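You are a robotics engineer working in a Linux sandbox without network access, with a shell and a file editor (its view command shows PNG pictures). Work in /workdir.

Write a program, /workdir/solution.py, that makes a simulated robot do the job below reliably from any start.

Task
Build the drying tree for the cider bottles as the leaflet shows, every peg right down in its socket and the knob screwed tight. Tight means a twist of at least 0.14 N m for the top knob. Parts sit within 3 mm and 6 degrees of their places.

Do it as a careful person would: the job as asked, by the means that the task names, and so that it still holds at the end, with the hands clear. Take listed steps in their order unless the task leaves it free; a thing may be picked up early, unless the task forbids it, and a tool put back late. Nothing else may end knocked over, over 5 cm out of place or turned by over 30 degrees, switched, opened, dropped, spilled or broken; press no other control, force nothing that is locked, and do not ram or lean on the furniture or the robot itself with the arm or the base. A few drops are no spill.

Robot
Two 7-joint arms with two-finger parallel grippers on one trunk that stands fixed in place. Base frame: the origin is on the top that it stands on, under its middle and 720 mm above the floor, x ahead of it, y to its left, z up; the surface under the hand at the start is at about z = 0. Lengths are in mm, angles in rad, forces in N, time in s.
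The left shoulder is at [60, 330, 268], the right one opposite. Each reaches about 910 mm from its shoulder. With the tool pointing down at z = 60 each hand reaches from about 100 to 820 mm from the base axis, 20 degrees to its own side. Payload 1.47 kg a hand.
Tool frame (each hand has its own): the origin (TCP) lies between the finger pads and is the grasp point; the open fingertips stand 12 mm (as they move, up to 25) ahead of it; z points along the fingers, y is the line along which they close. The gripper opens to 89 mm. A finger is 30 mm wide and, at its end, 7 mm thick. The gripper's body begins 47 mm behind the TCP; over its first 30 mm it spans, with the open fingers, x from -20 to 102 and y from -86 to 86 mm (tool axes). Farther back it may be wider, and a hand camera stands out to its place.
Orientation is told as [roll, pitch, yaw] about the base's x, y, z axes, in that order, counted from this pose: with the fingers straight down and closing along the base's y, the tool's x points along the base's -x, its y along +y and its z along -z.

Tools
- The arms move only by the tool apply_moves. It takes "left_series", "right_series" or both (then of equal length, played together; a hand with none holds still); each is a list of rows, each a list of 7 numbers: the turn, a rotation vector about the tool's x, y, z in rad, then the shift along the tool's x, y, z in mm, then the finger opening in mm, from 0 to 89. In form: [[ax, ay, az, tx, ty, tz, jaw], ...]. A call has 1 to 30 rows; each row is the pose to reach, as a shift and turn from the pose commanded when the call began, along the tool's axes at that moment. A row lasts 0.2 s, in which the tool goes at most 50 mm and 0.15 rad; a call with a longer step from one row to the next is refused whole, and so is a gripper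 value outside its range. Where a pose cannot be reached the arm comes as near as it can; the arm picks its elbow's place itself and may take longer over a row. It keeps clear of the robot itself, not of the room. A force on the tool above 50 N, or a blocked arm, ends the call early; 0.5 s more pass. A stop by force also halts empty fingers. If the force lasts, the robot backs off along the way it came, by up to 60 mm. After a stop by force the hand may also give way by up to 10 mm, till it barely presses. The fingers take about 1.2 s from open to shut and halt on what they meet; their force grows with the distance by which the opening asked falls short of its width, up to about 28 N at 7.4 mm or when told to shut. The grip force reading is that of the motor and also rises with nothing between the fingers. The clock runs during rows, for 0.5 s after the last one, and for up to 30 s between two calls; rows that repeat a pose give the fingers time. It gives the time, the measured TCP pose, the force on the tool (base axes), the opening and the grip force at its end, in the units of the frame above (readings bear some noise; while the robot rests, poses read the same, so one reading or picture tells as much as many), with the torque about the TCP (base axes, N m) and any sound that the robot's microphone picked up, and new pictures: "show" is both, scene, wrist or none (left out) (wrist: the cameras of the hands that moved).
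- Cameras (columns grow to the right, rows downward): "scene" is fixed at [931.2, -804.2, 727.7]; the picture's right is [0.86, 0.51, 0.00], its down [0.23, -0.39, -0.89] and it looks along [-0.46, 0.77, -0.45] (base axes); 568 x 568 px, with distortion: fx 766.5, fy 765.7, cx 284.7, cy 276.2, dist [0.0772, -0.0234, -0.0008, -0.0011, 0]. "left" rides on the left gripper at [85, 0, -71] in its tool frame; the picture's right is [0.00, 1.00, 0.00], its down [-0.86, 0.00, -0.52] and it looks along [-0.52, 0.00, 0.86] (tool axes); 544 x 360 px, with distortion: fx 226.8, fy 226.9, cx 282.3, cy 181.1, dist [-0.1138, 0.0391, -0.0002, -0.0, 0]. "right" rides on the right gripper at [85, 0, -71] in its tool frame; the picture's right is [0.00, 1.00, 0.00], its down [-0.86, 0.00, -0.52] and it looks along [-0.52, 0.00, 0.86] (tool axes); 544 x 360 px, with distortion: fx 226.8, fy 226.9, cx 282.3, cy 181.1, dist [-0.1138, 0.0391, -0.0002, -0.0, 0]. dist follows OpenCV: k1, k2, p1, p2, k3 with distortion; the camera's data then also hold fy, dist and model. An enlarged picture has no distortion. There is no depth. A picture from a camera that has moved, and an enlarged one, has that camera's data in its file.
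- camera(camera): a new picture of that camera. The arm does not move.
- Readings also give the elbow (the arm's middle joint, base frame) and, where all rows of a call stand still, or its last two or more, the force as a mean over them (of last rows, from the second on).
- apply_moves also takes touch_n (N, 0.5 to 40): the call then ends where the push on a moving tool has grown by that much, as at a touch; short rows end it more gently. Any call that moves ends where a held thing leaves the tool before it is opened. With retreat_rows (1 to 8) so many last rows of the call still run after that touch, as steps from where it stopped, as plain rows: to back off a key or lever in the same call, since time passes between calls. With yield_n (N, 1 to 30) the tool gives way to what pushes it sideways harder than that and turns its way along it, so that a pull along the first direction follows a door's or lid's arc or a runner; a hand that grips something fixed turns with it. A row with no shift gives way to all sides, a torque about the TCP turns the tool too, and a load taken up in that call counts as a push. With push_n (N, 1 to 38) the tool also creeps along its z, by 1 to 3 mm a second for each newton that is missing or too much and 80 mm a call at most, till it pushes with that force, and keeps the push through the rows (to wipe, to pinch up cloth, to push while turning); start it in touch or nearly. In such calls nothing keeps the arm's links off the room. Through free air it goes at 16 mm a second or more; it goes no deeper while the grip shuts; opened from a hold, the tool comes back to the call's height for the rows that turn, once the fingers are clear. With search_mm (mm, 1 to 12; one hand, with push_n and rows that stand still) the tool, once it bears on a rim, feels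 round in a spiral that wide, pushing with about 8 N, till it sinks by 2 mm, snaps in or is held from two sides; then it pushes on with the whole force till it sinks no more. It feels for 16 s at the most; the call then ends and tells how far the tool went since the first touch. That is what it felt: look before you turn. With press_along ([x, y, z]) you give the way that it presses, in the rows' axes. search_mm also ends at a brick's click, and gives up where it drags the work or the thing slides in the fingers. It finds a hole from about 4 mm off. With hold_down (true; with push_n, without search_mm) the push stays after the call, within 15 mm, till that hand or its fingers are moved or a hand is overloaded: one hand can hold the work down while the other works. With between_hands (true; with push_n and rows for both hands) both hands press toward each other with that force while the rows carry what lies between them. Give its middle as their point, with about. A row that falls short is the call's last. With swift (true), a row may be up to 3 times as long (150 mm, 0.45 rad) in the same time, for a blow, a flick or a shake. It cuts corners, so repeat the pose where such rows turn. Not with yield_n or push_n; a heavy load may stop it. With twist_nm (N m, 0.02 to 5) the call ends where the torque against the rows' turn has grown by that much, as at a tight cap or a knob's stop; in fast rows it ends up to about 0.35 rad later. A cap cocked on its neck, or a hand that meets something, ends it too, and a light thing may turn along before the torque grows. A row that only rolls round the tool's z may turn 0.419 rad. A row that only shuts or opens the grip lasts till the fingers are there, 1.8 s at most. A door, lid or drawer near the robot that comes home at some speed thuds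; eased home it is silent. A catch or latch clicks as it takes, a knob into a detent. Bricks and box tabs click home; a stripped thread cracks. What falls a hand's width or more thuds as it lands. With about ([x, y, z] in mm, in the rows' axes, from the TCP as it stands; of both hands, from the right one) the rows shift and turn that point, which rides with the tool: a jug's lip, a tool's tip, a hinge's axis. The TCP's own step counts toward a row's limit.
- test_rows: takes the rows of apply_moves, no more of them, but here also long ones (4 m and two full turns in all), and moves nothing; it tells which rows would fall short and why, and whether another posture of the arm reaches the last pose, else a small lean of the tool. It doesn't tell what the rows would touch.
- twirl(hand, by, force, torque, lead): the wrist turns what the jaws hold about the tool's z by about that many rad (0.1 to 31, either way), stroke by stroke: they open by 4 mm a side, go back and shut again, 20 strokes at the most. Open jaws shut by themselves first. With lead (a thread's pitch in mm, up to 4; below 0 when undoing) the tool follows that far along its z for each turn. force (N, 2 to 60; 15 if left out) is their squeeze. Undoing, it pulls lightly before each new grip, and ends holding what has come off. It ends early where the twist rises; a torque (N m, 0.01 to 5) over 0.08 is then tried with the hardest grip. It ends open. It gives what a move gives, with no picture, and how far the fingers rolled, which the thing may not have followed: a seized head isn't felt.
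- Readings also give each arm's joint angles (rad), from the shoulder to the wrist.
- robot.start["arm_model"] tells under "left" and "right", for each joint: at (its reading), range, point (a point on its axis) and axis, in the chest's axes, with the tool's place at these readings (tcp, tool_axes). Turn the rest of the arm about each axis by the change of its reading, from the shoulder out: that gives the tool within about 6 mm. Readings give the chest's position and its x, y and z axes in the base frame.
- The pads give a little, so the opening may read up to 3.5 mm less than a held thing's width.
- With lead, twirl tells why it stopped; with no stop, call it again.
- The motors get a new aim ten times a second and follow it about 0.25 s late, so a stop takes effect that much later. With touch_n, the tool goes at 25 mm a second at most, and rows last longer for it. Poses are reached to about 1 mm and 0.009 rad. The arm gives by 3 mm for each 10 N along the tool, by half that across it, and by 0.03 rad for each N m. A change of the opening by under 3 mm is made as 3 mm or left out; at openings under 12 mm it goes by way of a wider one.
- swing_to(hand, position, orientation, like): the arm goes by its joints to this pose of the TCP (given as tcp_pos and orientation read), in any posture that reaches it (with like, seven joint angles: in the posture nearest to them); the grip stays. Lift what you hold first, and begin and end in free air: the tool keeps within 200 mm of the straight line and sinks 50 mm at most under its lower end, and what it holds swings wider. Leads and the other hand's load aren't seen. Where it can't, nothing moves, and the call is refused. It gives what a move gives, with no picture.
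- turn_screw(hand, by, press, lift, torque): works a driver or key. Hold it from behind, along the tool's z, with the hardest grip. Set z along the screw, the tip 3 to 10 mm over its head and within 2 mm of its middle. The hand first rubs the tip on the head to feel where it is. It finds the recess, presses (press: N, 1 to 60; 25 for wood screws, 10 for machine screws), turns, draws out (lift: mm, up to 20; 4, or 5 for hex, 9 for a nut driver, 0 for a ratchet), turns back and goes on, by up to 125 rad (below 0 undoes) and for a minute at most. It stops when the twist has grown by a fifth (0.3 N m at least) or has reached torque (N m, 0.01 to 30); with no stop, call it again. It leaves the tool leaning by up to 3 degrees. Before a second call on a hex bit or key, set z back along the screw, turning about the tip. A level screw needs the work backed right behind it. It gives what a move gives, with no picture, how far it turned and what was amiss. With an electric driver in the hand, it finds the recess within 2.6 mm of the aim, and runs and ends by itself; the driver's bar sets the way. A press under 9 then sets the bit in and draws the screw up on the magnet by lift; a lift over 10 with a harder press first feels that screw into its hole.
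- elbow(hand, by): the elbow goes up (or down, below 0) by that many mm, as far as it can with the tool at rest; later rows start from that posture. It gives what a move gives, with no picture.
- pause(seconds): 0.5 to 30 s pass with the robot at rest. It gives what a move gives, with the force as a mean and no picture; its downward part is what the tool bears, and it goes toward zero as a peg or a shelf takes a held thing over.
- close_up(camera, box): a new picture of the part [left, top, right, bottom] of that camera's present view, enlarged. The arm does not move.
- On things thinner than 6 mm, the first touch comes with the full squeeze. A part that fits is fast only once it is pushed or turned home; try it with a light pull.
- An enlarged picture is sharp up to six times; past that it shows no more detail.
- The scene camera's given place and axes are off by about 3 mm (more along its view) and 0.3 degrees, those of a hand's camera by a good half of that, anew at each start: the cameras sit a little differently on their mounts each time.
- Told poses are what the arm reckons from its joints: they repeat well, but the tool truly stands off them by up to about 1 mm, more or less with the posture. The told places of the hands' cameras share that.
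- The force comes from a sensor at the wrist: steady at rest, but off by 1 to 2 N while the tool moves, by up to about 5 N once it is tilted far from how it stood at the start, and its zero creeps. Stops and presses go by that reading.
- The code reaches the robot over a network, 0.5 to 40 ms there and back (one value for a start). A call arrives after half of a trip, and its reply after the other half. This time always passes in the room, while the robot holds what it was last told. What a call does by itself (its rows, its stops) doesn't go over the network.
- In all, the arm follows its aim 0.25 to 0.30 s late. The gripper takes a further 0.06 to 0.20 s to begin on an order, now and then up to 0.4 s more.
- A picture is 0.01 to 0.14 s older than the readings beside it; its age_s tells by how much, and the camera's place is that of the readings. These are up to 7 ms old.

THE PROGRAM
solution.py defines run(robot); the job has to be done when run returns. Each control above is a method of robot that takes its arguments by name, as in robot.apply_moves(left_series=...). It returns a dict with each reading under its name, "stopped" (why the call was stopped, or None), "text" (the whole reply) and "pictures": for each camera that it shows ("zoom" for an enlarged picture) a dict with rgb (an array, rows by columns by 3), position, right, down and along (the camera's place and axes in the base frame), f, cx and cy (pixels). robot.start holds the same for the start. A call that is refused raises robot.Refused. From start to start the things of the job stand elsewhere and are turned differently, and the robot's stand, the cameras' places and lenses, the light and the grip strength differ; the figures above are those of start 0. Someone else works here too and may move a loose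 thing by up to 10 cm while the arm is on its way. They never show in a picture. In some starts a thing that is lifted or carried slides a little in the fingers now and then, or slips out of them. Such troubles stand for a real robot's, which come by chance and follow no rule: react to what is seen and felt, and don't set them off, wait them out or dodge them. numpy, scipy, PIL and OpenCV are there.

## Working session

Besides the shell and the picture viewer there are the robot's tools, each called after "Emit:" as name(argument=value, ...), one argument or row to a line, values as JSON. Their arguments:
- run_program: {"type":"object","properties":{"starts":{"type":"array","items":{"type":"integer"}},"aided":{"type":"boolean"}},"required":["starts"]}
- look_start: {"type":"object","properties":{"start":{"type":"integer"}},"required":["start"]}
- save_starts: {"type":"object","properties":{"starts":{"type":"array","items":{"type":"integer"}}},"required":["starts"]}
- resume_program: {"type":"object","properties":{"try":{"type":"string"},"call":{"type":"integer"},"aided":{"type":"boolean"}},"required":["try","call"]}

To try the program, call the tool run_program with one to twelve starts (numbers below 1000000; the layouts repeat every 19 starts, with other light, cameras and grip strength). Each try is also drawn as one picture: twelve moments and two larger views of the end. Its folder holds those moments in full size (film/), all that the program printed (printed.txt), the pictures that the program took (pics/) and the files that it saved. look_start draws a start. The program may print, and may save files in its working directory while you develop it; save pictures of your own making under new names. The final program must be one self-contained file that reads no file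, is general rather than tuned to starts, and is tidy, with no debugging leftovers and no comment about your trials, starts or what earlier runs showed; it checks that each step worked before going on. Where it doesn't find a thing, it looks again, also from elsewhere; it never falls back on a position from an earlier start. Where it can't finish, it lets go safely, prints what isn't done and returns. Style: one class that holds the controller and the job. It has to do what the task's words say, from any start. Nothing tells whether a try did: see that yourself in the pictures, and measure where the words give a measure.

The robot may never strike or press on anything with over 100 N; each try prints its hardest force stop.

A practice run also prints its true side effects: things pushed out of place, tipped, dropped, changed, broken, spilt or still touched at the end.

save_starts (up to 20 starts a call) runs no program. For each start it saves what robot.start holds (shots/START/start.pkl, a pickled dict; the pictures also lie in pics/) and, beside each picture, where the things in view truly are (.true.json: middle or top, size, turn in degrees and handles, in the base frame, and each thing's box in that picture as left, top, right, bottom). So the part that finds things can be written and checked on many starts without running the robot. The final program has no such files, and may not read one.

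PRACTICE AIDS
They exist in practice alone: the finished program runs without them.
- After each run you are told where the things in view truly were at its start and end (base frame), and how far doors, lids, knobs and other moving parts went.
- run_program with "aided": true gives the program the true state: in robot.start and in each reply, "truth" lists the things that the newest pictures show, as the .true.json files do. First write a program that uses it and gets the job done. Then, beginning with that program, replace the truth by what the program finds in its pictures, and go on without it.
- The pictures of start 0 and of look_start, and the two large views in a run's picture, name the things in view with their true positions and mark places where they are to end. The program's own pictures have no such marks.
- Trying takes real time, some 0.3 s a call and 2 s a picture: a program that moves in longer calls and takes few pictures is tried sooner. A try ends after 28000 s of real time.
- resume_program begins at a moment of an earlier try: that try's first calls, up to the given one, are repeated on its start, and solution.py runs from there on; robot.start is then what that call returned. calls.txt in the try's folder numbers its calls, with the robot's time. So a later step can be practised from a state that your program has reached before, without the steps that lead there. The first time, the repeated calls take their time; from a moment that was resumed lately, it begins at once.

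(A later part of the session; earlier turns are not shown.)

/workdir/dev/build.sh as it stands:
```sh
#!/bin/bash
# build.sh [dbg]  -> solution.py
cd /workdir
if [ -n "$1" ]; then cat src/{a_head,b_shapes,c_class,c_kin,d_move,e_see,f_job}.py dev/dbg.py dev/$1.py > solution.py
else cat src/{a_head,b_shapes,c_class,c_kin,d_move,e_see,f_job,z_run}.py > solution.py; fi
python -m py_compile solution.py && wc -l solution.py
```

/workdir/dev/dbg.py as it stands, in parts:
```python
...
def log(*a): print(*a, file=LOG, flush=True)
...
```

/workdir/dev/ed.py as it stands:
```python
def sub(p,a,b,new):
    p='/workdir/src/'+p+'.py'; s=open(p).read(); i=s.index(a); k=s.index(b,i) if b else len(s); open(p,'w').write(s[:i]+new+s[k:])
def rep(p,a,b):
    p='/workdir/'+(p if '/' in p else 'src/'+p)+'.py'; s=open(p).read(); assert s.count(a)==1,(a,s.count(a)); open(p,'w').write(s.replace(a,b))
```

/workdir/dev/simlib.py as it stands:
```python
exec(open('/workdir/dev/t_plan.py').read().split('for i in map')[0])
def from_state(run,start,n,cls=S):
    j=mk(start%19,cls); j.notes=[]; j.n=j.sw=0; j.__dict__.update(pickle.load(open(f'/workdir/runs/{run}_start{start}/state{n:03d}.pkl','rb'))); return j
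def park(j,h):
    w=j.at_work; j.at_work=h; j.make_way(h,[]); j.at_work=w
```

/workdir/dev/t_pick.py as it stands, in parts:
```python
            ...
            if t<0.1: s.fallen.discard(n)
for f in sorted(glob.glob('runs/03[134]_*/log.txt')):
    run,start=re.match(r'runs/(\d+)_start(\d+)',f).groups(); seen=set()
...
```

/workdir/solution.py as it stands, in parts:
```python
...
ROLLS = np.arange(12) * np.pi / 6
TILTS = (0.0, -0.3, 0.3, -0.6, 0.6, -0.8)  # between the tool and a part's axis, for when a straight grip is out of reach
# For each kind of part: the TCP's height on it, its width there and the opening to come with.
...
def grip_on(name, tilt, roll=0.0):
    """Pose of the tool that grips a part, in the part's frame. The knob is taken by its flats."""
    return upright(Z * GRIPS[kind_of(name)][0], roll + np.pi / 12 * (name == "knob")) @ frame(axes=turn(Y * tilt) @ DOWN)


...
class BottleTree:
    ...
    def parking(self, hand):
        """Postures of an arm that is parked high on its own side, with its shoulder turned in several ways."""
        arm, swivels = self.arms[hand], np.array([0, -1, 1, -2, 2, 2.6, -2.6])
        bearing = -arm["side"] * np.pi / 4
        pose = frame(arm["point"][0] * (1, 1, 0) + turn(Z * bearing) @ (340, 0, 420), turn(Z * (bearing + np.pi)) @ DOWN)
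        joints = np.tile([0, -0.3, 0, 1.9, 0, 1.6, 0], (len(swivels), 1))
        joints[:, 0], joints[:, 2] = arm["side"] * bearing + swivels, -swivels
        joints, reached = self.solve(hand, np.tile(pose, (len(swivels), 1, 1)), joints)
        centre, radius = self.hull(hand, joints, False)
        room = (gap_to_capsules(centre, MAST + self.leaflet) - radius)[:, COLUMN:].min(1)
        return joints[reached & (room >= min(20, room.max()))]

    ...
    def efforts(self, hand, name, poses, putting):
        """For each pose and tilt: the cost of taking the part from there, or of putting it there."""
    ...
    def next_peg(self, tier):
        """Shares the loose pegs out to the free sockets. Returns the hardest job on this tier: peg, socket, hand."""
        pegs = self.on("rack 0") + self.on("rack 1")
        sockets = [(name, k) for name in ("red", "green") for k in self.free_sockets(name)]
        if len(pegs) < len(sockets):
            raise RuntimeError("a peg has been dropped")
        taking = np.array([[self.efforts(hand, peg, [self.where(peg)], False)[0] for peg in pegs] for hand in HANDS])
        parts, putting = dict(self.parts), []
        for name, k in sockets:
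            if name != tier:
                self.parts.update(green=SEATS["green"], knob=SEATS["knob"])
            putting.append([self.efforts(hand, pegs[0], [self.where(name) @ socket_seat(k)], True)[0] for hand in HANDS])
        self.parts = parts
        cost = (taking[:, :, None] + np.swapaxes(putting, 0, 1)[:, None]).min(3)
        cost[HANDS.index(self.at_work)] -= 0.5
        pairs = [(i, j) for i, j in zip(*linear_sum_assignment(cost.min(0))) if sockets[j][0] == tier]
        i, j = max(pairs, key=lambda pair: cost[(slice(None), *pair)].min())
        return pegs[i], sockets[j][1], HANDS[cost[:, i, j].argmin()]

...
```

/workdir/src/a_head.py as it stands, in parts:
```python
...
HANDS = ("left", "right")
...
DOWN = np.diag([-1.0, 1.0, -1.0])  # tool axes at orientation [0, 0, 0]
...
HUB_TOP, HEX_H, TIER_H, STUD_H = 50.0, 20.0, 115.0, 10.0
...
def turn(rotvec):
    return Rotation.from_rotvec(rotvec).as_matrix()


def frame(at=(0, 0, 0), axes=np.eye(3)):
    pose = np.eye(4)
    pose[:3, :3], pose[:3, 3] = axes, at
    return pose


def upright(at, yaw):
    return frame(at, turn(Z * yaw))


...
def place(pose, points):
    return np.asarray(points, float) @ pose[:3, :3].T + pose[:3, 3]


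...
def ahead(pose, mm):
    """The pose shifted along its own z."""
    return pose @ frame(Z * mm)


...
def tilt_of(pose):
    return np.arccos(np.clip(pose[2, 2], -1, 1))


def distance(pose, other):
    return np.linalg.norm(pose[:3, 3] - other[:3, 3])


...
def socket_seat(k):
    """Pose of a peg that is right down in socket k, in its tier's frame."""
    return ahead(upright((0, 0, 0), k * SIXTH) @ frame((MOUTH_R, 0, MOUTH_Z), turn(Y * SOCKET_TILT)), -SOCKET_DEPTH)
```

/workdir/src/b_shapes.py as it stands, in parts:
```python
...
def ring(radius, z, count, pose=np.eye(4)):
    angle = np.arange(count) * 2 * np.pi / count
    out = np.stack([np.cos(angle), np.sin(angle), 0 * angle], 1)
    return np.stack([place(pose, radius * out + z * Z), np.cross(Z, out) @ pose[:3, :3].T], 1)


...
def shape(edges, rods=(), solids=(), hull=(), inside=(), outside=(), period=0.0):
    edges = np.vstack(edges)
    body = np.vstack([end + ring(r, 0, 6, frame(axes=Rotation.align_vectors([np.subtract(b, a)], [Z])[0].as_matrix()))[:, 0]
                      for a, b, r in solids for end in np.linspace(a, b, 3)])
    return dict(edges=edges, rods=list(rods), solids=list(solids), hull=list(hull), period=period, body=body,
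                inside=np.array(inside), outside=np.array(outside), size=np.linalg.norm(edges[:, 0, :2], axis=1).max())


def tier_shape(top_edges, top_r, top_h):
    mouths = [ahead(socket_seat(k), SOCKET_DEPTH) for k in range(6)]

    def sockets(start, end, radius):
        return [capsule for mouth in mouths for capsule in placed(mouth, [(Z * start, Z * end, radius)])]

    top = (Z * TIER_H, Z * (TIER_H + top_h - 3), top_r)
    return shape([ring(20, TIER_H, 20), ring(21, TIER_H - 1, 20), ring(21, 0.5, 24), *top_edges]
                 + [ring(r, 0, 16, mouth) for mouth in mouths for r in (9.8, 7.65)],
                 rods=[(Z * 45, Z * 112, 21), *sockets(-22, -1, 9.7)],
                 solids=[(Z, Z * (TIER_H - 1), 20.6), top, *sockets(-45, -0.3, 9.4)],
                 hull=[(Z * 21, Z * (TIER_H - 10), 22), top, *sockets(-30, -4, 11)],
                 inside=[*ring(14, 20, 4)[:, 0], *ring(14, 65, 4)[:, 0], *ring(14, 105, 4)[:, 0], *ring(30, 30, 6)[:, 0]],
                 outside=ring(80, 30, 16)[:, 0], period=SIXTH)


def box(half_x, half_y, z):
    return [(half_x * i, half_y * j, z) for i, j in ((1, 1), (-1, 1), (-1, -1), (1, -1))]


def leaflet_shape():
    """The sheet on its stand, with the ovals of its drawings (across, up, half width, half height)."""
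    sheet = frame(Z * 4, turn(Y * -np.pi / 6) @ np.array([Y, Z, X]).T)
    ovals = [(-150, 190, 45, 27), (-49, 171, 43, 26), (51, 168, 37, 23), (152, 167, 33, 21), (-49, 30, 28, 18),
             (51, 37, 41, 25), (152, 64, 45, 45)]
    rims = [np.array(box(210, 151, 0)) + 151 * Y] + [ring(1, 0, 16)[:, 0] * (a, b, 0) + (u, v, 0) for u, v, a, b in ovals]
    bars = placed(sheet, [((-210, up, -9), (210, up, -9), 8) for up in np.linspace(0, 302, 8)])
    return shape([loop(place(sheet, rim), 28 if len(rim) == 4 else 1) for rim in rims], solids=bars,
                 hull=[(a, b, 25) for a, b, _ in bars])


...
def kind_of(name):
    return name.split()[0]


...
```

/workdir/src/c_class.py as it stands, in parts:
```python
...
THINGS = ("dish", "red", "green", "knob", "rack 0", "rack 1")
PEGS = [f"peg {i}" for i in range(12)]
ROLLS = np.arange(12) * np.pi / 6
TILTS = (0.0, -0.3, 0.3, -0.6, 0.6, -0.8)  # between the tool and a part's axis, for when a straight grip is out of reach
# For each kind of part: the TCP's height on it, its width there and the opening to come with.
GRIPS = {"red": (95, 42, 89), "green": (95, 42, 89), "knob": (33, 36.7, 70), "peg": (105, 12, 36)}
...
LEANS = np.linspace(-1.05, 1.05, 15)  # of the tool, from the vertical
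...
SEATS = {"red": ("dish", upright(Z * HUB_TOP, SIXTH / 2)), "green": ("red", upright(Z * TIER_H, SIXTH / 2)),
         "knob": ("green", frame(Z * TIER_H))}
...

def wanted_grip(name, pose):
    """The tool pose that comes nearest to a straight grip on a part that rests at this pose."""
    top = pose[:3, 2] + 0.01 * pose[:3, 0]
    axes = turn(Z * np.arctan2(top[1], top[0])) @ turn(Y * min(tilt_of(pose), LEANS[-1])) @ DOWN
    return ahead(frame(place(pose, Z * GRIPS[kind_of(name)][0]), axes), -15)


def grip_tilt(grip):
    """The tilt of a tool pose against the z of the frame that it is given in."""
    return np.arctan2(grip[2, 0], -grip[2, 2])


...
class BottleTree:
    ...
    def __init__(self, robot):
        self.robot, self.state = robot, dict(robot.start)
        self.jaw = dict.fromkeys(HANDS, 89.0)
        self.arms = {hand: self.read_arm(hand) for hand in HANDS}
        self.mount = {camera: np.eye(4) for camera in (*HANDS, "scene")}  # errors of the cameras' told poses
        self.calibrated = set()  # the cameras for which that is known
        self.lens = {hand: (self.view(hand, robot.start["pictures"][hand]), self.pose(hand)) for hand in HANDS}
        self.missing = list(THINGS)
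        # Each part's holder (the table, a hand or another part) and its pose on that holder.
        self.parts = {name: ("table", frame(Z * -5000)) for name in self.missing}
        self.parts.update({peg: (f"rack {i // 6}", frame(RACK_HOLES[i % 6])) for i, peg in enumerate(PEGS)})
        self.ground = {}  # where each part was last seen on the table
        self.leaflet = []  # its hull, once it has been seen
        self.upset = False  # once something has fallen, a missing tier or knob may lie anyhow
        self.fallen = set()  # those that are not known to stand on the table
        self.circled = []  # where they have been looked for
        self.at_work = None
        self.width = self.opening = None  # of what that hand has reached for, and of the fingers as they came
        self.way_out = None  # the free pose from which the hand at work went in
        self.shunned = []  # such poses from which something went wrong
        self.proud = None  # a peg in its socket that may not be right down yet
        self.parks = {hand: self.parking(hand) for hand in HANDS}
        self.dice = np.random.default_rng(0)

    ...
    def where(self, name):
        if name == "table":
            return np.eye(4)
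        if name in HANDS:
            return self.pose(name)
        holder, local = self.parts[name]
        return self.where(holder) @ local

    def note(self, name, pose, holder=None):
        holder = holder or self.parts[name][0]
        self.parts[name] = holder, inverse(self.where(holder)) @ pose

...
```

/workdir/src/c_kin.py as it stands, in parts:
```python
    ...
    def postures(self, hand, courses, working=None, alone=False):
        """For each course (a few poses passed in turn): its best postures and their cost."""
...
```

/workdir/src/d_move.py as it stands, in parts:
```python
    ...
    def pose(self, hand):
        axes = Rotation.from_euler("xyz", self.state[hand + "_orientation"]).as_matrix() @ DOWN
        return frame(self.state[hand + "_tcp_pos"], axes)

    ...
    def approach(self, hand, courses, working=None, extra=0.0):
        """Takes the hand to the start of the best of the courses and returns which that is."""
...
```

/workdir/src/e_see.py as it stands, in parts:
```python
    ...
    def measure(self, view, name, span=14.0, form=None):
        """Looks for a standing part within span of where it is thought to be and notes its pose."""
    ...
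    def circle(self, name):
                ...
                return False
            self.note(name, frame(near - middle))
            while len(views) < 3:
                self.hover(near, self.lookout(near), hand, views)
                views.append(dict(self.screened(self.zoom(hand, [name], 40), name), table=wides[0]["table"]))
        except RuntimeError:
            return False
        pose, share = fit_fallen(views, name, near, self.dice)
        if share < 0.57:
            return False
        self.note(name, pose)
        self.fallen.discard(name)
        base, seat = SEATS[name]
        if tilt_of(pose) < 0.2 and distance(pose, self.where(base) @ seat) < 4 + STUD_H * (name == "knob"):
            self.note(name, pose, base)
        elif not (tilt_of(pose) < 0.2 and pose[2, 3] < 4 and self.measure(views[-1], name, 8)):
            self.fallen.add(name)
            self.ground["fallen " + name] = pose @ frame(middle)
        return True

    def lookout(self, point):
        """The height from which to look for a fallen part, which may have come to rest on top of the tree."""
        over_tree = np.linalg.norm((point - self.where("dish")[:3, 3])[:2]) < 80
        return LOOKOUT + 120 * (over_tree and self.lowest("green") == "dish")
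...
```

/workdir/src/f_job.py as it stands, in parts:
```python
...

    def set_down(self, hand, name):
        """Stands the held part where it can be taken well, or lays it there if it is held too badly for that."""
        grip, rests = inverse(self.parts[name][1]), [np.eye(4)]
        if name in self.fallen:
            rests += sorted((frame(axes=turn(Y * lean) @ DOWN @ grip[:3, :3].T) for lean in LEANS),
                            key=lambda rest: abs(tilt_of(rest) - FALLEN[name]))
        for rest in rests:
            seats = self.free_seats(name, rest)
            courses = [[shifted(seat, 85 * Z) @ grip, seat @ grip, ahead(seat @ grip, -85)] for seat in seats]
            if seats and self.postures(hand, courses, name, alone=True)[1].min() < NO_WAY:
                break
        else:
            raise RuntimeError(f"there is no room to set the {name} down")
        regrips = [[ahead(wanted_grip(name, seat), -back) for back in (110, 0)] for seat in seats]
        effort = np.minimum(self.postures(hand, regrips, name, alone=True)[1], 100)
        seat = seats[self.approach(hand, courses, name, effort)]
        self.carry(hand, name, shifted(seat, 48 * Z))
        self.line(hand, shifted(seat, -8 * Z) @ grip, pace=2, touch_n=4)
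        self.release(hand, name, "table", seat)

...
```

```bash
cd /workdir; cp -r src old/src_038; cat > /tmp/e1.py <<'EOF'
exec(open('dev/ed.py').read())
sub('c_class','def wanted_grip','def grip_tilt','''def wanted_grip(name, pose, lean):
    """The tool pose that comes nearest to a straight grip on a part at this pose, leaning so far at the most."""
    top = pose[:3, 2] + 0.01 * pose[:3, 0]
    axes = turn(Z * np.arctan2(top[1], top[0])) @ turn(Y * min(tilt_of(pose), lean)) @ DOWN
    return ahead(frame(place(pose, Z * GRIPS[kind_of(name)][0]), axes), -15)


''')
rep('f_job','''        regrips = [[ahead(wanted_grip(name, seat), -back) for back in (110, 0)] for seat in seats]
        effort = np.minimum(self.postures(hand, regrips, name, alone=True)[1], 100)
        seat = seats[self.approach(hand, courses, name, effort)]
''','''        seat = seats[self.approach(hand, courses, name, self.regrip_efforts(name, seats))]
        self.shunned.append(self.way_out)  # if the part has to be set down again, this place was no good
''')
rep('f_job','''    def set_down(self, hand, name):''','''    def regrip_efforts(self, name, seats):
        """For each seat: the cost of taking the held part from there again. The less a hand can lean, the worse."""
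        leans, parts = LEANS[:7:-2], dict(self.parts)
        courses = [[ahead(wanted_grip(name, seat, lean), -back) for back in (85, 0)]
                   for seat in seats for lean in leans]
        self.parts[name] = NOWHERE
        cost = np.min([self.postures(hand, courses, name, alone=True)[1] for hand in HANDS], 0)
        self.parts = parts
        return np.minimum((cost.reshape(len(seats), -1) + 60 * (leans[0] - leans)).min(1), 150)

    def set_down(self, hand, name):''')
rep('c_class','''self.parts = {name: ("table", frame(Z * -5000)) for name in self.missing}''','''self.parts = dict.fromkeys(THINGS, NOWHERE)''')
rep('c_class','''PEGS = [f"peg {i}" for i in range(12)]
''','''PEGS = [f"peg {i}" for i in range(12)]
NOWHERE = "table", frame(Z * -5000)  # the holder and pose of a part that has not been seen
''')
EOF
python /tmp/e1.py; dev/build.sh; sed -i "s#runs/03\[134\]_\*#runs/03[1348]_*#" dev/t_pick.py; export OMP_NUM_THREADS=1; timeout 550 python dev/t_pick.py 167 2>&1 | cut -c1-900
```

```text
1635 solution.py
038 167 green ok 5s [54] | grip w42 at [  0.   0. 105.] tool-tilt 9 rel 102 | down tilt 111 at [ 306. -112.   59.] | [28] | grip w42 at [ 0.  0. 85.] tool-tilt 60 rel 50 | down tilt 0 at [ 340. -131.   -1.] | Lgreen | grip w42 at [ 0.  0. 95.] tool-tilt 0 rel 0
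```

```bash
cd /workdir; export OMP_NUM_THREADS=1; (python dev/t_pick.py > tmp/pick.txt 2>&1 &); python - <<'EOF'
import glob,re
rows=[]
for f in sorted(glob.glob('runs/03[1-8]_*/log.txt')):
    t=open(f).read()
    for m in re.finditer(r'fit_fallen (\d+) (\w+) \[.*?\] share (\S+) \[(.*?)\] tilt (\d+)',t):
        rest=t[m.end():]; c=re.search(r'circle (True|False) \[.*?\] (err \[.*?\])?',rest)
        rows.append((float(m[3]),f[5:17],m[1],m[2],m[4],m[5],c and c[2]))
rows.sort()
for r in rows:
    if r[0]<0.68: print(*r)
print(len(rows))
EOF
```

```text
0.18 038_start164 29 knob 369.81 666.97 170.22 91 err [  42.  598. -115.]
0.19 038_start164 26 knob  366.85 -295.06  259.22 138 err [  42. -347.  -67.]
0.2 038_start164 8 knob 406.84 698.71 174.32 114 err [  42.  603. -127.]
0.21 033_start158 91 knob 540.06 121.52 186.11 88 err [-143. -169.  169.]
0.21 038_start164 13 knob   3.45 919.43 248.14 41 err [-393.  843.  -79.]
0.22 038_start160 13 knob  -85.03 -354.41  293.95 110 err [-467. -480.  -67.]
0.23 033_start155 6 knob 377.86 516.63 109.42 50 err [-471.  279.   66.]
0.23 033_start158 35 knob 234.01 387.71 253.21 104 err [-163.  304.  -55.]
0.23 033_start158 81 knob 543.42 121.35 186.38 91 err [-143. -174.  169.]
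0.23 038_start164 21 knob 377.01 -80.12  10.27 69 err [  17. -122. -295.]
0.23 038_start164 34 knob -16.12 897.7  268.93 41 err [-388.  843.  -79.]
0.24 038_start164 10 knob -215.76 -871.28  300.63 34 err [-593. -982.   -7.]
0.24 038_start164 24 knob 742.76  -4.97 280.65 86 err [382. -72. -31.]
0.25 033_start158 80 knob 230.45 428.17 276.11 140 err [-423.  171.  229.]
0.25 038_start160 8 knob 219.9  986.73 269.33 103 err [-192.  875.  -55.]
0.25 038_start164 30 knob 226.88  41.67  10.65 63 err [-123.    3. -295.]
0.25 038_start164 6 knob 164.05 773.87 235.34 92 err [-228.  673.  -55.]
0.26 038_start164 4 knob   1.6  526.17 244.5  114 err [-333.  558.  -55.]
0.27 033_start155 8 knob 412.36 449.46  83.09 56 err [-416.  194.  102.]
0.27 033_start158 47 knob 273.2  449.92 114.19 92 err [-448.  206.   14.]
0.27 033_start158 79 knob 338.78 533.4  125.6  89 err [-283.  301.  193.]
0.27 038_start164 5 knob 383.14 524.6   88.85 95 err [  22.  408. -199.]
0.28 033_start158 17 knob  446.51 -225.45  259.65 130 err [ 112. -331.  -79.]
0.28 033_start158 40 knob 25.31  3.34 45.42 29 err [-333. -136. -211.]
0.28 038_start164 32 knob 401.68 479.68  72.3  49 err [  17.  363. -247.]
0.28 038_start164 9 knob 403.11 492.74  66.88 50 err [  12.  418. -247.]
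0.29 038_start164 31 knob  121.53 -124.83    9.79 94 err [-278. -217. -283.]
0.3 033_start155 7 knob 73.38 15.33 92.38 92 err [-736. -236.  114.]
0.3 033_start158 3 knob 508.33 321.81 188.43 18 err [  98.94  130.88 -115.  ]
0.3 033_start158 31 knob 397.9  116.98 272.08 43 err [-11.06  -9.12 -19.  ]
0.3 038_start164 11 knob  -12.46 -702.88  323.93 117 err [-383. -827.   -7.]
0.31 033_start155 3 green  327.42 -144.27  280.24 82 err [ -78.   -135.     71.48]
0.31 033_start158 16 knob 375.03 129.44 283.76 49 err [-11.06  -9.12 -19.  ]
0.31 033_start158 49 knob 403.44 169.1  210.58 79 err [-313. -109.  266.]
0.31 038_start160 14 knob 270.23 462.29 251.08 138 err [-72. 385. -79.]
0.31 038_start164 17 knob 432.19 153.55  31.85 123 err [  77.  108. -283.]
0.31 038_start164 28 knob 410.93 491.48  24.6  90 err [  -3.  383. -283.]
0.32 033_start155 5 knob 480.34 197.78 311.21 127 err [-325.34  -16.83  258.  ]
0.32 033_start158 14 knob 447.96  31.03  30.27 122 err [  67. -101. -295.]
0.32 033_start158 28 knob 337.31 368.63  58.56 81 err [-118.  289. -211.]
0.32 033_start158 59 knob 345.95 232.15 259.78 86 err [-313. -114.  266.]
0.32 033_start158 65 knob 328.99 417.65  65.66 20 err [-433.  136.   74.]
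0.32 038_start164 22 knob 127.49 -16.55 270.55 82 err [-153.  -92.  -31.]
0.33 033_start158 23 knob 543.63 357.81  13.62 88 err [ 117.  259. -295.]
0.33 033_start158 27 knob  1.22  5.48 59.15 97 err [-328. -101. -211.]
0.33 033_start158 4 knob 466.79 538.79  67.49 87 err [  67.  409. -199.]
0.33 033_start158 41 knob 372.88 127.16 281.73 46 err [  2.  -1. -19.]
0.33 033_start158 54 knob 332.81 425.09 108.71 144 err [-433.  136.   74.]
0.33 033_start158 66 knob 447.07 394.33 178.89 48 err [-283.   91.  182.]
0.33 033_start158 7 knob 349.74 411.03  88.91 51 err [ -58.  299. -199.]
0.33 033_start158 78 knob 339.7  378.45  48.72 91 err [-383.  146.   73.]
0.33 038_start160 11 knob 122.46 349.87 208.31 141 err [-197.  140. -103.]
0.33 038_start160 12 knob 326.23 422.21  93.78 50 err [ -37.  315. -187.]
0.33 038_start164 25 knob 143.89   0.89 285.88 155 err [-153.  -97.  -31.]
0.33 038_start164 37 knob 430.54 153.21  29.85 122 err [  62.  108. -295.]
0.34 033_start158 13 knob 360.72 118.91 286.17 110 err [  2.  -1. -19.]
0.34 033_start158 21 knob 320.61 437.93 118.95 121 err [ -58.  299. -199.]
0.34 033_start158 25 knob  32.49 -10.99  49.17 84 err [-333. -136. -211.]
0.34 033_start158 32 knob  449.4  -264.17  235.22 43 err [ 112. -331.  -79.]
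0.34 033_start158 67 knob 357.84 416.33  90.49 54 err [-378.  141.   98.]
0.34 033_start158 9 knob 421.49 407.18 108.7  133 err [  -8.  199. -175.]
0.34 033_start158 92 knob 238.37  14.93  15.42 64 err [-353. -214.  -11.]
0.34 038_start164 16 knob 568.22 676.15  41.29 106 err [ 157.  628. -259.]
0.35 033_start158 11 knob 372.93 124.37 282.37 51 err [ -3.   4. -19.]
0.35 033_start158 26 knob 372.12 127.68 282.79 50 err [  2.  -1. -19.]
0.35 033_start158 30 knob 372.71 123.55 282.55 50 err [ -3.   4. -19.]
0.35 033_start158 38 knob 411.56 402.2  225.35 67 err [ 22. 249. -79.]
0.35 033_start158 55 knob 429.7  416.35 180.89 48 err [-303.   96.  206.]
0.35 033_start158 56 knob 444.88 210.16  33.13 123 err [-228.  -69.  -10.]
0.35 033_start158 64 knob 283.88  25.37  15.33 92 err [-408. -239.  -10.]
0.35 033_start158 89 knob 361.67 400.68 106.05 61 err [-318.  161.   97.]
0.35 038_start160 10 knob -21.94  21.61  43.76 86 err [-357.  -85. -259.]
0.35 038_start164 36 knob -53.9  938.56 298.98 86 err [-443.  813.  -43.]
0.36 033_start158 20 knob 233.15 428.87 275.85 136 err [-163.  299.  -55.]
0.36 033_start158 22 knob 397.93 106.81 280.32 31 err [ -8.  -1. -19.]
0.36 033_start158 36 knob -33.97  -2.74  19.55 99 err [-398.  -86. -235.]
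0.36 033_start158 60 knob 268.1   21.59  11.76 94 err [-408. -244.  -10.]
0.36 033_start158 82 knob 291.84  15.98  16.4  95 err [-353. -214.  -11.]
0.37 033_start155 9 knob 638.88 596.82  63.55 92 err [-216.  324.   42.]
0.37 033_start158 50 knob 226.5   46.87 268.61 124 err [-493. -254.  242.]
0.37 038_start164 12 knob   5.45 482.64 326.46 74 err [-353.  468.   -7.]
0.37 038_start164 14 knob 567.06 667.44  47.73 99 err [ 202.  568. -247.]
0.38 033_start158 24 knob 464.36 397.2  175.12 43 err [107. 224. -91.]
0.38 033_start158 34 knob 282.29  25.96  16.37 92 err [ -83.  -86. -295.]
0.38 033_start158 37 knob 397.51 223.83  28.64 115 err [   2.  139. -283.]
0.38 033_start158 70 knob 322.28 196.88 305.57 121 err [-313. -109.  266.]
0.38 038_start164 15 knob -54.22 947.27 280.95 95 err [-433.  803.  -31.]
0.38 038_start164 35 knob 568.87 668.95  47.37 98 err [ 202.  568. -247.]
0.39 033_start158 39 knob 445.19 406.43 205.1  113 err [107. 224. -91.]
0.39 033_start158 46 knob 436.92 399.71 193.15 103 err [-223.   66.  182.]
0.39 033_start158 68 knob 223.28 435.76 264.35 135 err [-483.  151.  230.]
0.39 033_start158 90 knob 233.2  429.52 275.46 137 err [-423.  171.  229.]
0.39 038_start160 9 knob 516.8  585.74  51.76 173 err [ 158.  465. -283.]
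0.39 038_start164 20 knob 600.31 648.2   57.87 127 err [ 202.  578. -223.]
0.39 038_start164 33 knob -59.2  478.39 335.31 131 err [-373.  453.   -7.]
0.4 033_start158 44 knob 520.63 576.26  43.26 95 err [-173.  311.  -10.]
0.4 033_start158 85 knob 345.86 389.41  59.32 86 err [-368.  136.   49.]
0.4 033_start158 88 knob 650.13 250.64  44.8  161 err [ -8.  -9. -11.]
0.4 038_start164 7 knob -80.28   1.04 134.72 172 err [-448.  -57. -175.]
0.41 033_start158 12 knob  3.85 22.66 67.34 151 err [-393. -131. -295.]
0.41 033_start158 19 knob 283.61  26.35  18.54 92 err [ -78.  -91. -295.]
0.41 033_start158 43 knob 712.55 262.44  40.09 146 err [ -1.49   7.36 -10.  ]
0.41 033_start158 45 knob 521.85 603.67  29.59 57 err [-188.  296.   26.]
0.41 033_start158 74 knob 658.1  264.92  16.41 59 err [ 1.02 -4.21 13.  ]
0.41 033_start158 87 knob 654.42 249.73  45.57 170 err [ 2.  1. 25.]
0.42 033_start158 15 knob 532.76 584.27  49.23 167 err [ 132.  444. -271.]
0.42 033_start158 51 knob 715.98 253.64  15.8  77 err [ -1.49   7.36 -10.  ]
0.42 033_start158 62 knob 715.98 262.52  38.46 147 err [ -1.49   7.36 -10.  ]
0.42 033_start158 71 knob 523.6  603.9   31.74 55 err [-193.  291.   14.]
0.42 033_start158 75 knob 658.41 264.8   14.59 60 err [-3.  6. 25.]
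0.42 033_start158 76 knob 522.82 603.53  32.38 55 err [-128.  316.   25.]
0.42 033_start158 83 knob 657.64 253.58  40.05 161 err [ 1.02 -4.21 13.  ]
0.42 033_start158 93 knob 520.93 561.68  38.6  85 err [-143.  326.   85.]
0.42 038_start160 7 knob 500.66 602.81  43.98 97 err [ 153.  465. -235.]
0.43 033_start155 2 green 434.2   40.33 169.68 7 err [ 10.14  -9.99 -12.52]
0.43 033_start158 18 knob 558.52 599.53  30.65 89 err [ 172.  494. -271.]
0.43 033_start158 29 knob 537.03 581.69  48.69 171 err [ 142.  454. -271.]
0.43 033_start158 77 knob 517.71 573.42  30.01 94 err [-113.  336.  -11.]
0.43 038_start164 27 knob  0.46 12.71 23.73 96 err [-388.  -52. -295.]
0.44 033_start158 58 knob 711.18 267.96  42.08 159 err [-3. -4. 26.]
0.44 033_start158 6 knob 381.38 442.19  45.57 75 err [ -48.  324. -271.]
0.44 033_start158 8 knob 518.27 560.63  38.86 93 err [ 137.  444. -271.]
0.45 033_start158 33 knob 535.98 578.64  18.92 20 err [ 172.  489. -271.]
0.45 033_start158 48 knob 706.05 268.2   40.25 148 err [  7.  16. -10.]
0.45 033_start158 61 knob 540.35 581.09   7.52 15 err [-153.  326.    2.]
0.46 033_start158 10 knob 522.92 602.43  31.37 54 err [ 132.  449. -271.]
0.46 033_start158 52 knob 522.36 602.69  31.11 56 err [-198.  301.   38.]
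0.46 033_start158 53 knob 522.76 603.01  31.54 56 err [-193.  296.   26.]
0.46 033_start158 57 knob 545.78 598.67  30.53 86 err [-178.  306.    2.]
0.46 033_start158 86 knob 521.91 602.3   31.67 56 err [-133.  321.   37.]
0.47 033_start158 5 knob -15.15   2.99  36.27 85 err [-388.  -86. -235.]
0.47 033_start158 69 knob 518.74 571.83  33.04 93 err [-173.  306.    2.]
0.47 033_start158 84 knob 523.45 604.94  31.35 57 err [-133.  316.   25.]
0.49 033_start158 63 knob 522.3  602.32  30.4  56 err [-198.  301.   38.]
0.5 038_start164 18 knob 368.7   68.11 289.42 2 err [ -3.   3. -19.]
0.5 038_start164 3 knob 369.3   67.72 289.6  1 err [-8.54 -9.76 -7.  ]
0.52 038_start164 23 knob 369.35  67.41 289.35 0 err [-8.54 -9.76 -7.  ]
0.55 038_start164 19 knob 368.53  68.01 289.35 2 err [ -3.  -2. -19.]
0.56 038_start160 4 green 550.41 163.86   1.09 1 err [ -1.05  -0.94 -15.52]
0.56 038_start160 6 knob 345.47 103.61 289.04 2 err [ 0.11  8.56 -7.  ]
0.57 033_start158 42 knob 392.73 116.36 335.31 176 err [-1.62  0.52 10.36]
0.6 033_start152 5 knob 405.72 435.31   0.14 0 err [ 0.71  0.02 -0.1 ]
0.61 033_start152 1 red 414.7  -34.55   0.05 0 err [-1.    0.37 -0.27]
0.61 038_start160 15 knob 345.95 103.14 289.02 0 err [-1.09 -1.84  0.02]
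0.62 038_start160 5 green 551.22 163.6   -0.28 1 err [-1.62 -0.76 -0.8 ]
0.62 038_start164 2 green 640.14 186.53   0.17 0 err [ 0.05  0.04 -0.6 ]
0.64 033_start157 1 red 414.54  65.57  50.24 0 err [-1.47 -0.37 -0.26]
0.64 033_start158 73 knob 735.4  293.78  26.76 104 err [-1.39  0.65  0.53]
0.64 038_start164 38 knob 369.24  67.68 287.84 0 err [ 1.25  0.56 -1.16]
0.66 038_start162 1 red 425.79  75.07  50.58 0 err [-0.03  0.06  0.08]
0.66 038_start162 2 knob 726.38 225.56   0.89 2 err [ 1.09  0.15 -1.03]
0.66 038_start167 21 green 590.36 151.87  59.58 110 err [-2.09 -0.32 -0.31]
0.67 033_start155 11 knob 609.88 127.56  19.61 90 err [-0.12  0.62  0.68]
0.67 038_start159 3 knob 762.66 349.99  -0.24 1 err [-0.54  2.18 -0.03]
272
```

```bash
cd /workdir; cat > /tmp/e2.py <<'EOF'
exec(open('dev/ed.py').read())
sub('e_see','''        if share < 0.57:''','''            self.fallen.add(name)''','''        base, seat = SEATS[name]
        seated = distance(pose, self.where(base) @ seat) < 4 + STUD_H * (name == "knob")
        stands = tilt_of(pose) < 0.2 and (seated or abs(pose[2, 3]) < 4)
        if share < (0.47 if stands else 0.57):  # a fit that happens to stand upright is hardly ever false
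            return False
        self.note(name, pose)
        self.fallen.discard(name)
        if stands and seated:
            self.note(name, pose, base)
        elif not (stands and self.measure(views[-1], name, 8)):
''')
EOF
python /tmp/e2.py; sed -n '/def circle/,/def lookout/p' src/e_see.py | tail -20; dev/build.sh; awk 'length>120{print FILENAME": "FNR": "length}' src/*.py; cat tmp/pick.txt | cut -c1-330
```

```text
                self.hover(near, self.lookout(near), hand, views)
                views.append(dict(self.screened(self.zoom(hand, [name], 40), name), table=wides[0]["table"]))
        except RuntimeError:
            return False
        pose, share = fit_fallen(views, name, near, self.dice)
        base, seat = SEATS[name]
        seated = distance(pose, self.where(base) @ seat) < 4 + STUD_H * (name == "knob")
        stands = tilt_of(pose) < 0.2 and (seated or abs(pose[2, 3]) < 4)
        if share < (0.47 if stands else 0.57):  # a fit that happens to stand upright is hardly ever false
            return False
        self.note(name, pose)
        self.fallen.discard(name)
        if stands and seated:
            self.note(name, pose, base)
        elif not (stands and self.measure(views[-1], name, 8)):
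            self.fallen.add(name)
            self.ground["fallen " + name] = pose @ frame(middle)
        return True

    def lookout(self, point):
1637 solution.py
src/b_shapes.py: 34: 124
src/b_shapes.py: 52: 122
src/b_shapes.py: 65: 122
src/c_class.py: 8: 121
src/c_class.py: 34: 121
src/c_kin.py: 80: 121
src/f_job.py: 286: 121
033 152 green ok 4s [67] | grip w42 at [ 0.  0. 70.] tool-tilt 9 rel 102 | down tilt 110 at [381. -53.  59.] | [27] | grip w42 at [ 0.  0. 85.] tool-tilt 60 rel 50 | down tilt 0 at [420. 515.  -1.] | Lgreen | grip w42 at [ 0.  0. 95.] tool-tilt 0 rel 0
033 153 red ok 5s grip w42 at [  0.   0. 105.] tool-tilt 0 rel 0 | down tilt 0 at [ 285. -137.   -1.] | Lred | grip w42 at [ 0.  0. 95.] tool-tilt 0 rel 0
```

```bash
cd /workdir; cat > /tmp/e3.py <<'EOF'
exec(open('dev/ed.py').read())
rep('b_shapes','''    body = np.vstack([end + ring(r, 0, 6, frame(axes=Rotation.align_vectors([np.subtract(b, a)], [Z])[0].as_matrix()))[:, 0]
                      for a, b, r in solids for end in np.linspace(a, b, 3)])
''','''    body = np.vstack([ring(r, 0, 6, frame(at, Rotation.align_vectors([np.subtract(b, a)], [Z])[0].as_matrix()))[:, 0]
                      for a, b, r in solids for at in np.linspace(a, b, 3)])
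''')
rep('b_shapes','''                 inside=[*ring(14, 20, 4)[:, 0], *ring(14, 65, 4)[:, 0], *ring(14, 105, 4)[:, 0], *ring(30, 30, 6)[:, 0]],
''','''                 inside=np.vstack([*(ring(14, z, 4) for z in (20, 65, 105)), ring(30, 30, 6)])[:, 0],
''')
rep('b_shapes','''    rims = [np.array(box(210, 151, 0)) + 151 * Y] + [ring(1, 0, 16)[:, 0] * (a, b, 0) + (u, v, 0) for u, v, a, b in ovals]
''','''    rims = [np.array(box(210, 151, 0)) + 151 * Y]
    rims += [ring(1, 0, 16)[:, 0] * (a, b, 0) + (u, v, 0) for u, v, a, b in ovals]
''')
rep('c_class','''# between the tool and a part's axis, for when a straight grip is out of reach''','''# between the tool and a part's axis, for grips that can't be straight''')
rep('c_class','''    return upright(Z * GRIPS[kind_of(name)][0], roll + np.pi / 12 * (name == "knob")) @ frame(axes=turn(Y * tilt) @ DOWN)
''','''    at, yaw = Z * GRIPS[kind_of(name)][0], roll + np.pi / 12 * (name == "knob")
    return upright(at, yaw) @ frame(axes=turn(Y * tilt) @ DOWN)
''')
rep('c_kin','''        pose = frame(arm["point"][0] * (1, 1, 0) + turn(Z * bearing) @ (340, 0, 420), turn(Z * (bearing + np.pi)) @ DOWN)
''','''        pose = upright(arm["point"][0] * (1, 1, 0), bearing) @ frame((340, 0, 420), turn(Z * np.pi) @ DOWN)
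''')
rep('f_job','''            putting.append([self.efforts(hand, pegs[0], [self.where(name) @ socket_seat(k)], True)[0] for hand in HANDS])
''','''            seat = self.where(name) @ socket_seat(k)
            putting.append([self.efforts(hand, pegs[0], [seat], True)[0] for hand in HANDS])
''')
EOF
python /tmp/e3.py; dev/build.sh; awk 'length>120{print FILENAME": "FNR": "length}' src/*.py; python - <<'EOF'
import importlib.util,numpy as np
def load(t):
    d={}; exec(t,d); return d
import glob
a=load(open('/workdir/solution.py').read()); b=load(open('/workdir/old/src_038/a_head.py').read()+open('/workdir/old/src_038/b_shapes.py').read())
for k in a['SHAPES']:
    print(k,[np.allclose(a['SHAPES'][k][f],b['SHAPES'][k][f]) for f in('body','inside','edges')],end='; ')
EOF
sleep 200; cat tmp/pick.txt | cut -c1-330
```

```text
1640 solution.py
dish [True, True, True]; hub [True, True, True]; red [True, True, True]; green [True, True, True]; knob [True, True, True]; rack [True, True, True]; peg [True, True, True]; leaflet [True, True, True]; 033 152 green ok 4s [67] | grip w42 at [ 0.  0. 70.] tool-tilt 9 rel 102 | down tilt 110 at [381. -53.  59.] | [27] | grip w42 at [ 0.  0. 85.] tool-tilt 60 rel 50 | down tilt 0 at [420. 515.  -1.] | Lgreen | grip w42 at [ 0.  0. 95.] tool-tilt 0 rel 0
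033 153 red ok 5s grip w42 at [  0.   0. 105.] tool-tilt 0 rel 0 | down tilt 0 at [ 285. -137.   -1.] | Lred | grip w42 at [ 0.  0. 95.] tool-tilt 0 rel 0
033 154 red ok 4s grip w42 at [  0.   0. 105.] tool-tilt 0 rel 0 | down tilt 0 at [ 332. -139.   -1.] | Lred | grip w42 at [ 0.  0. 95.] tool-tilt 0 rel 0
033 155 knob ok 8s [66] | grip w36.7 at [ 0.  0. 21.] tool-tilt 60 rel 120 | [24] | down tilt 94 at [695. 211.  18.] | [21] | grip w36.7 at [ 0.  0. 21.] tool-tilt 60 rel 34 | down tilt 0 at [588. 131.  -0.] | Lknob | grip w36.7 at [ 0.  0. 33.] tool-tilt 0 rel 0
033 158 knob ok 6s [61] | grip w36.7 at [ 0.  0. 21.] tool-tilt 60 rel 116 | [10] | down tilt 90 at [ 283. -124.   18.] | [19] | grip w36.7 at [ 0.  0. 21.] tool-tilt 60 rel 30 | down tilt 0 at [ 302. -114.   -0.] | Lknob | grip w36.7 at [ 0.  0. 33.] tool-tilt 0 rel 0
033 165 red ok 2s [28] | grip w42 at [ 0.  0. 85.] tool-tilt 60 rel 50 | down tilt 0 at [464.  34.  -1.] | Rred | grip w42 at [ 0.  0. 95.] tool-tilt 0 rel 0
033 165 green ok 3s [33] | grip w42 at [  0.   0. 105.] tool-tilt 60 rel 50 | down tilt 0 at [398. 461.  -1.] | Lgreen | grip w42 at [ 0.  0. 95.] tool-tilt 0 rel 0
034 153 green ok 3s [38] | grip w19.5 at [-22.  39.  43.] tool-tilt 43 rel 69 | down tilt 0 at [608. 187.  -1.] | Lgreen | grip w42 at [ 0.  0. 95.] tool-tilt 0 rel 0
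034 154 green ok 3s [53] | grip w19.5 at [-45.   0.  43.] tool-tilt 17 rel 94 | down tilt 111 at [ 284. -101.   59.] | [28] | grip w42 at [ 0.  0. 85.] tool-tilt 60 rel 50 | down tilt 0 at [ 294. -175.   -1.] | Lgreen | grip w42 at [ 0.  0. 95.] tool-tilt 0 rel 0
034 156 red ok 2s [44] | grip w42 at [ 0.  0. 70.] tool-tilt 26 rel 85 | down tilt 0 at [225. -84.  -1.] | Lred | grip w42 at [ 0.  0. 95.] tool-tilt 0 rel 0
034 158 green ok 4s [49] | grip w19.5 at [45.  0. 43.] tool-tilt 26 rel 86 | down tilt 111 at [ 248. -140.   59.] | [28] | grip w42 at [ 0.  0. 85.] tool-tilt 60 rel 50 | down tilt 0 at [ 259. -219.   -1.] | Lgreen | grip w42 at [ 0.  0. 95.] tool-tilt 0 rel 0
038 160 green ok 4s [48] | grip w19.5 at [-22.  39.  43.] tool-tilt 17 rel 90 | down tilt 114 at [551. 197.  64.] | [30] | grip w42 at [ 0.  0. 85.] tool-tilt 60 rel 54 | down tilt 0 at [ 304. -175.   -1.] | Lgreen | grip w42 at [ 0.  0. 95.] tool-tilt 0 rel 0
038 161 red ok 2s [44] | grip w42 at [ 0.  0. 70.] tool-tilt 26 rel 84 | down tilt 0 at [ 296. -172.   -1.] | Lred | grip w42 at [ 0.  0. 95.] tool-tilt 0 rel 0
038 161 knob there is no room to pick the knob up 0s 
038 167 green ok 4s [54] | grip w42 at [  0.   0. 105.] tool-tilt 9 rel 102 | down tilt 111 at [ 306. -112.   59.] | [28] | grip w42 at [ 0.  0. 85.] tool-tilt 60 rel 50 | down tilt 0 at [ 340. -131.   -1.] | Lgreen | grip w42 at [ 0.  0. 95.] tool-tilt 0 rel 0
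```

```bash
cd /workdir; dev/build.sh full
```

```text
1748 solution.py
```

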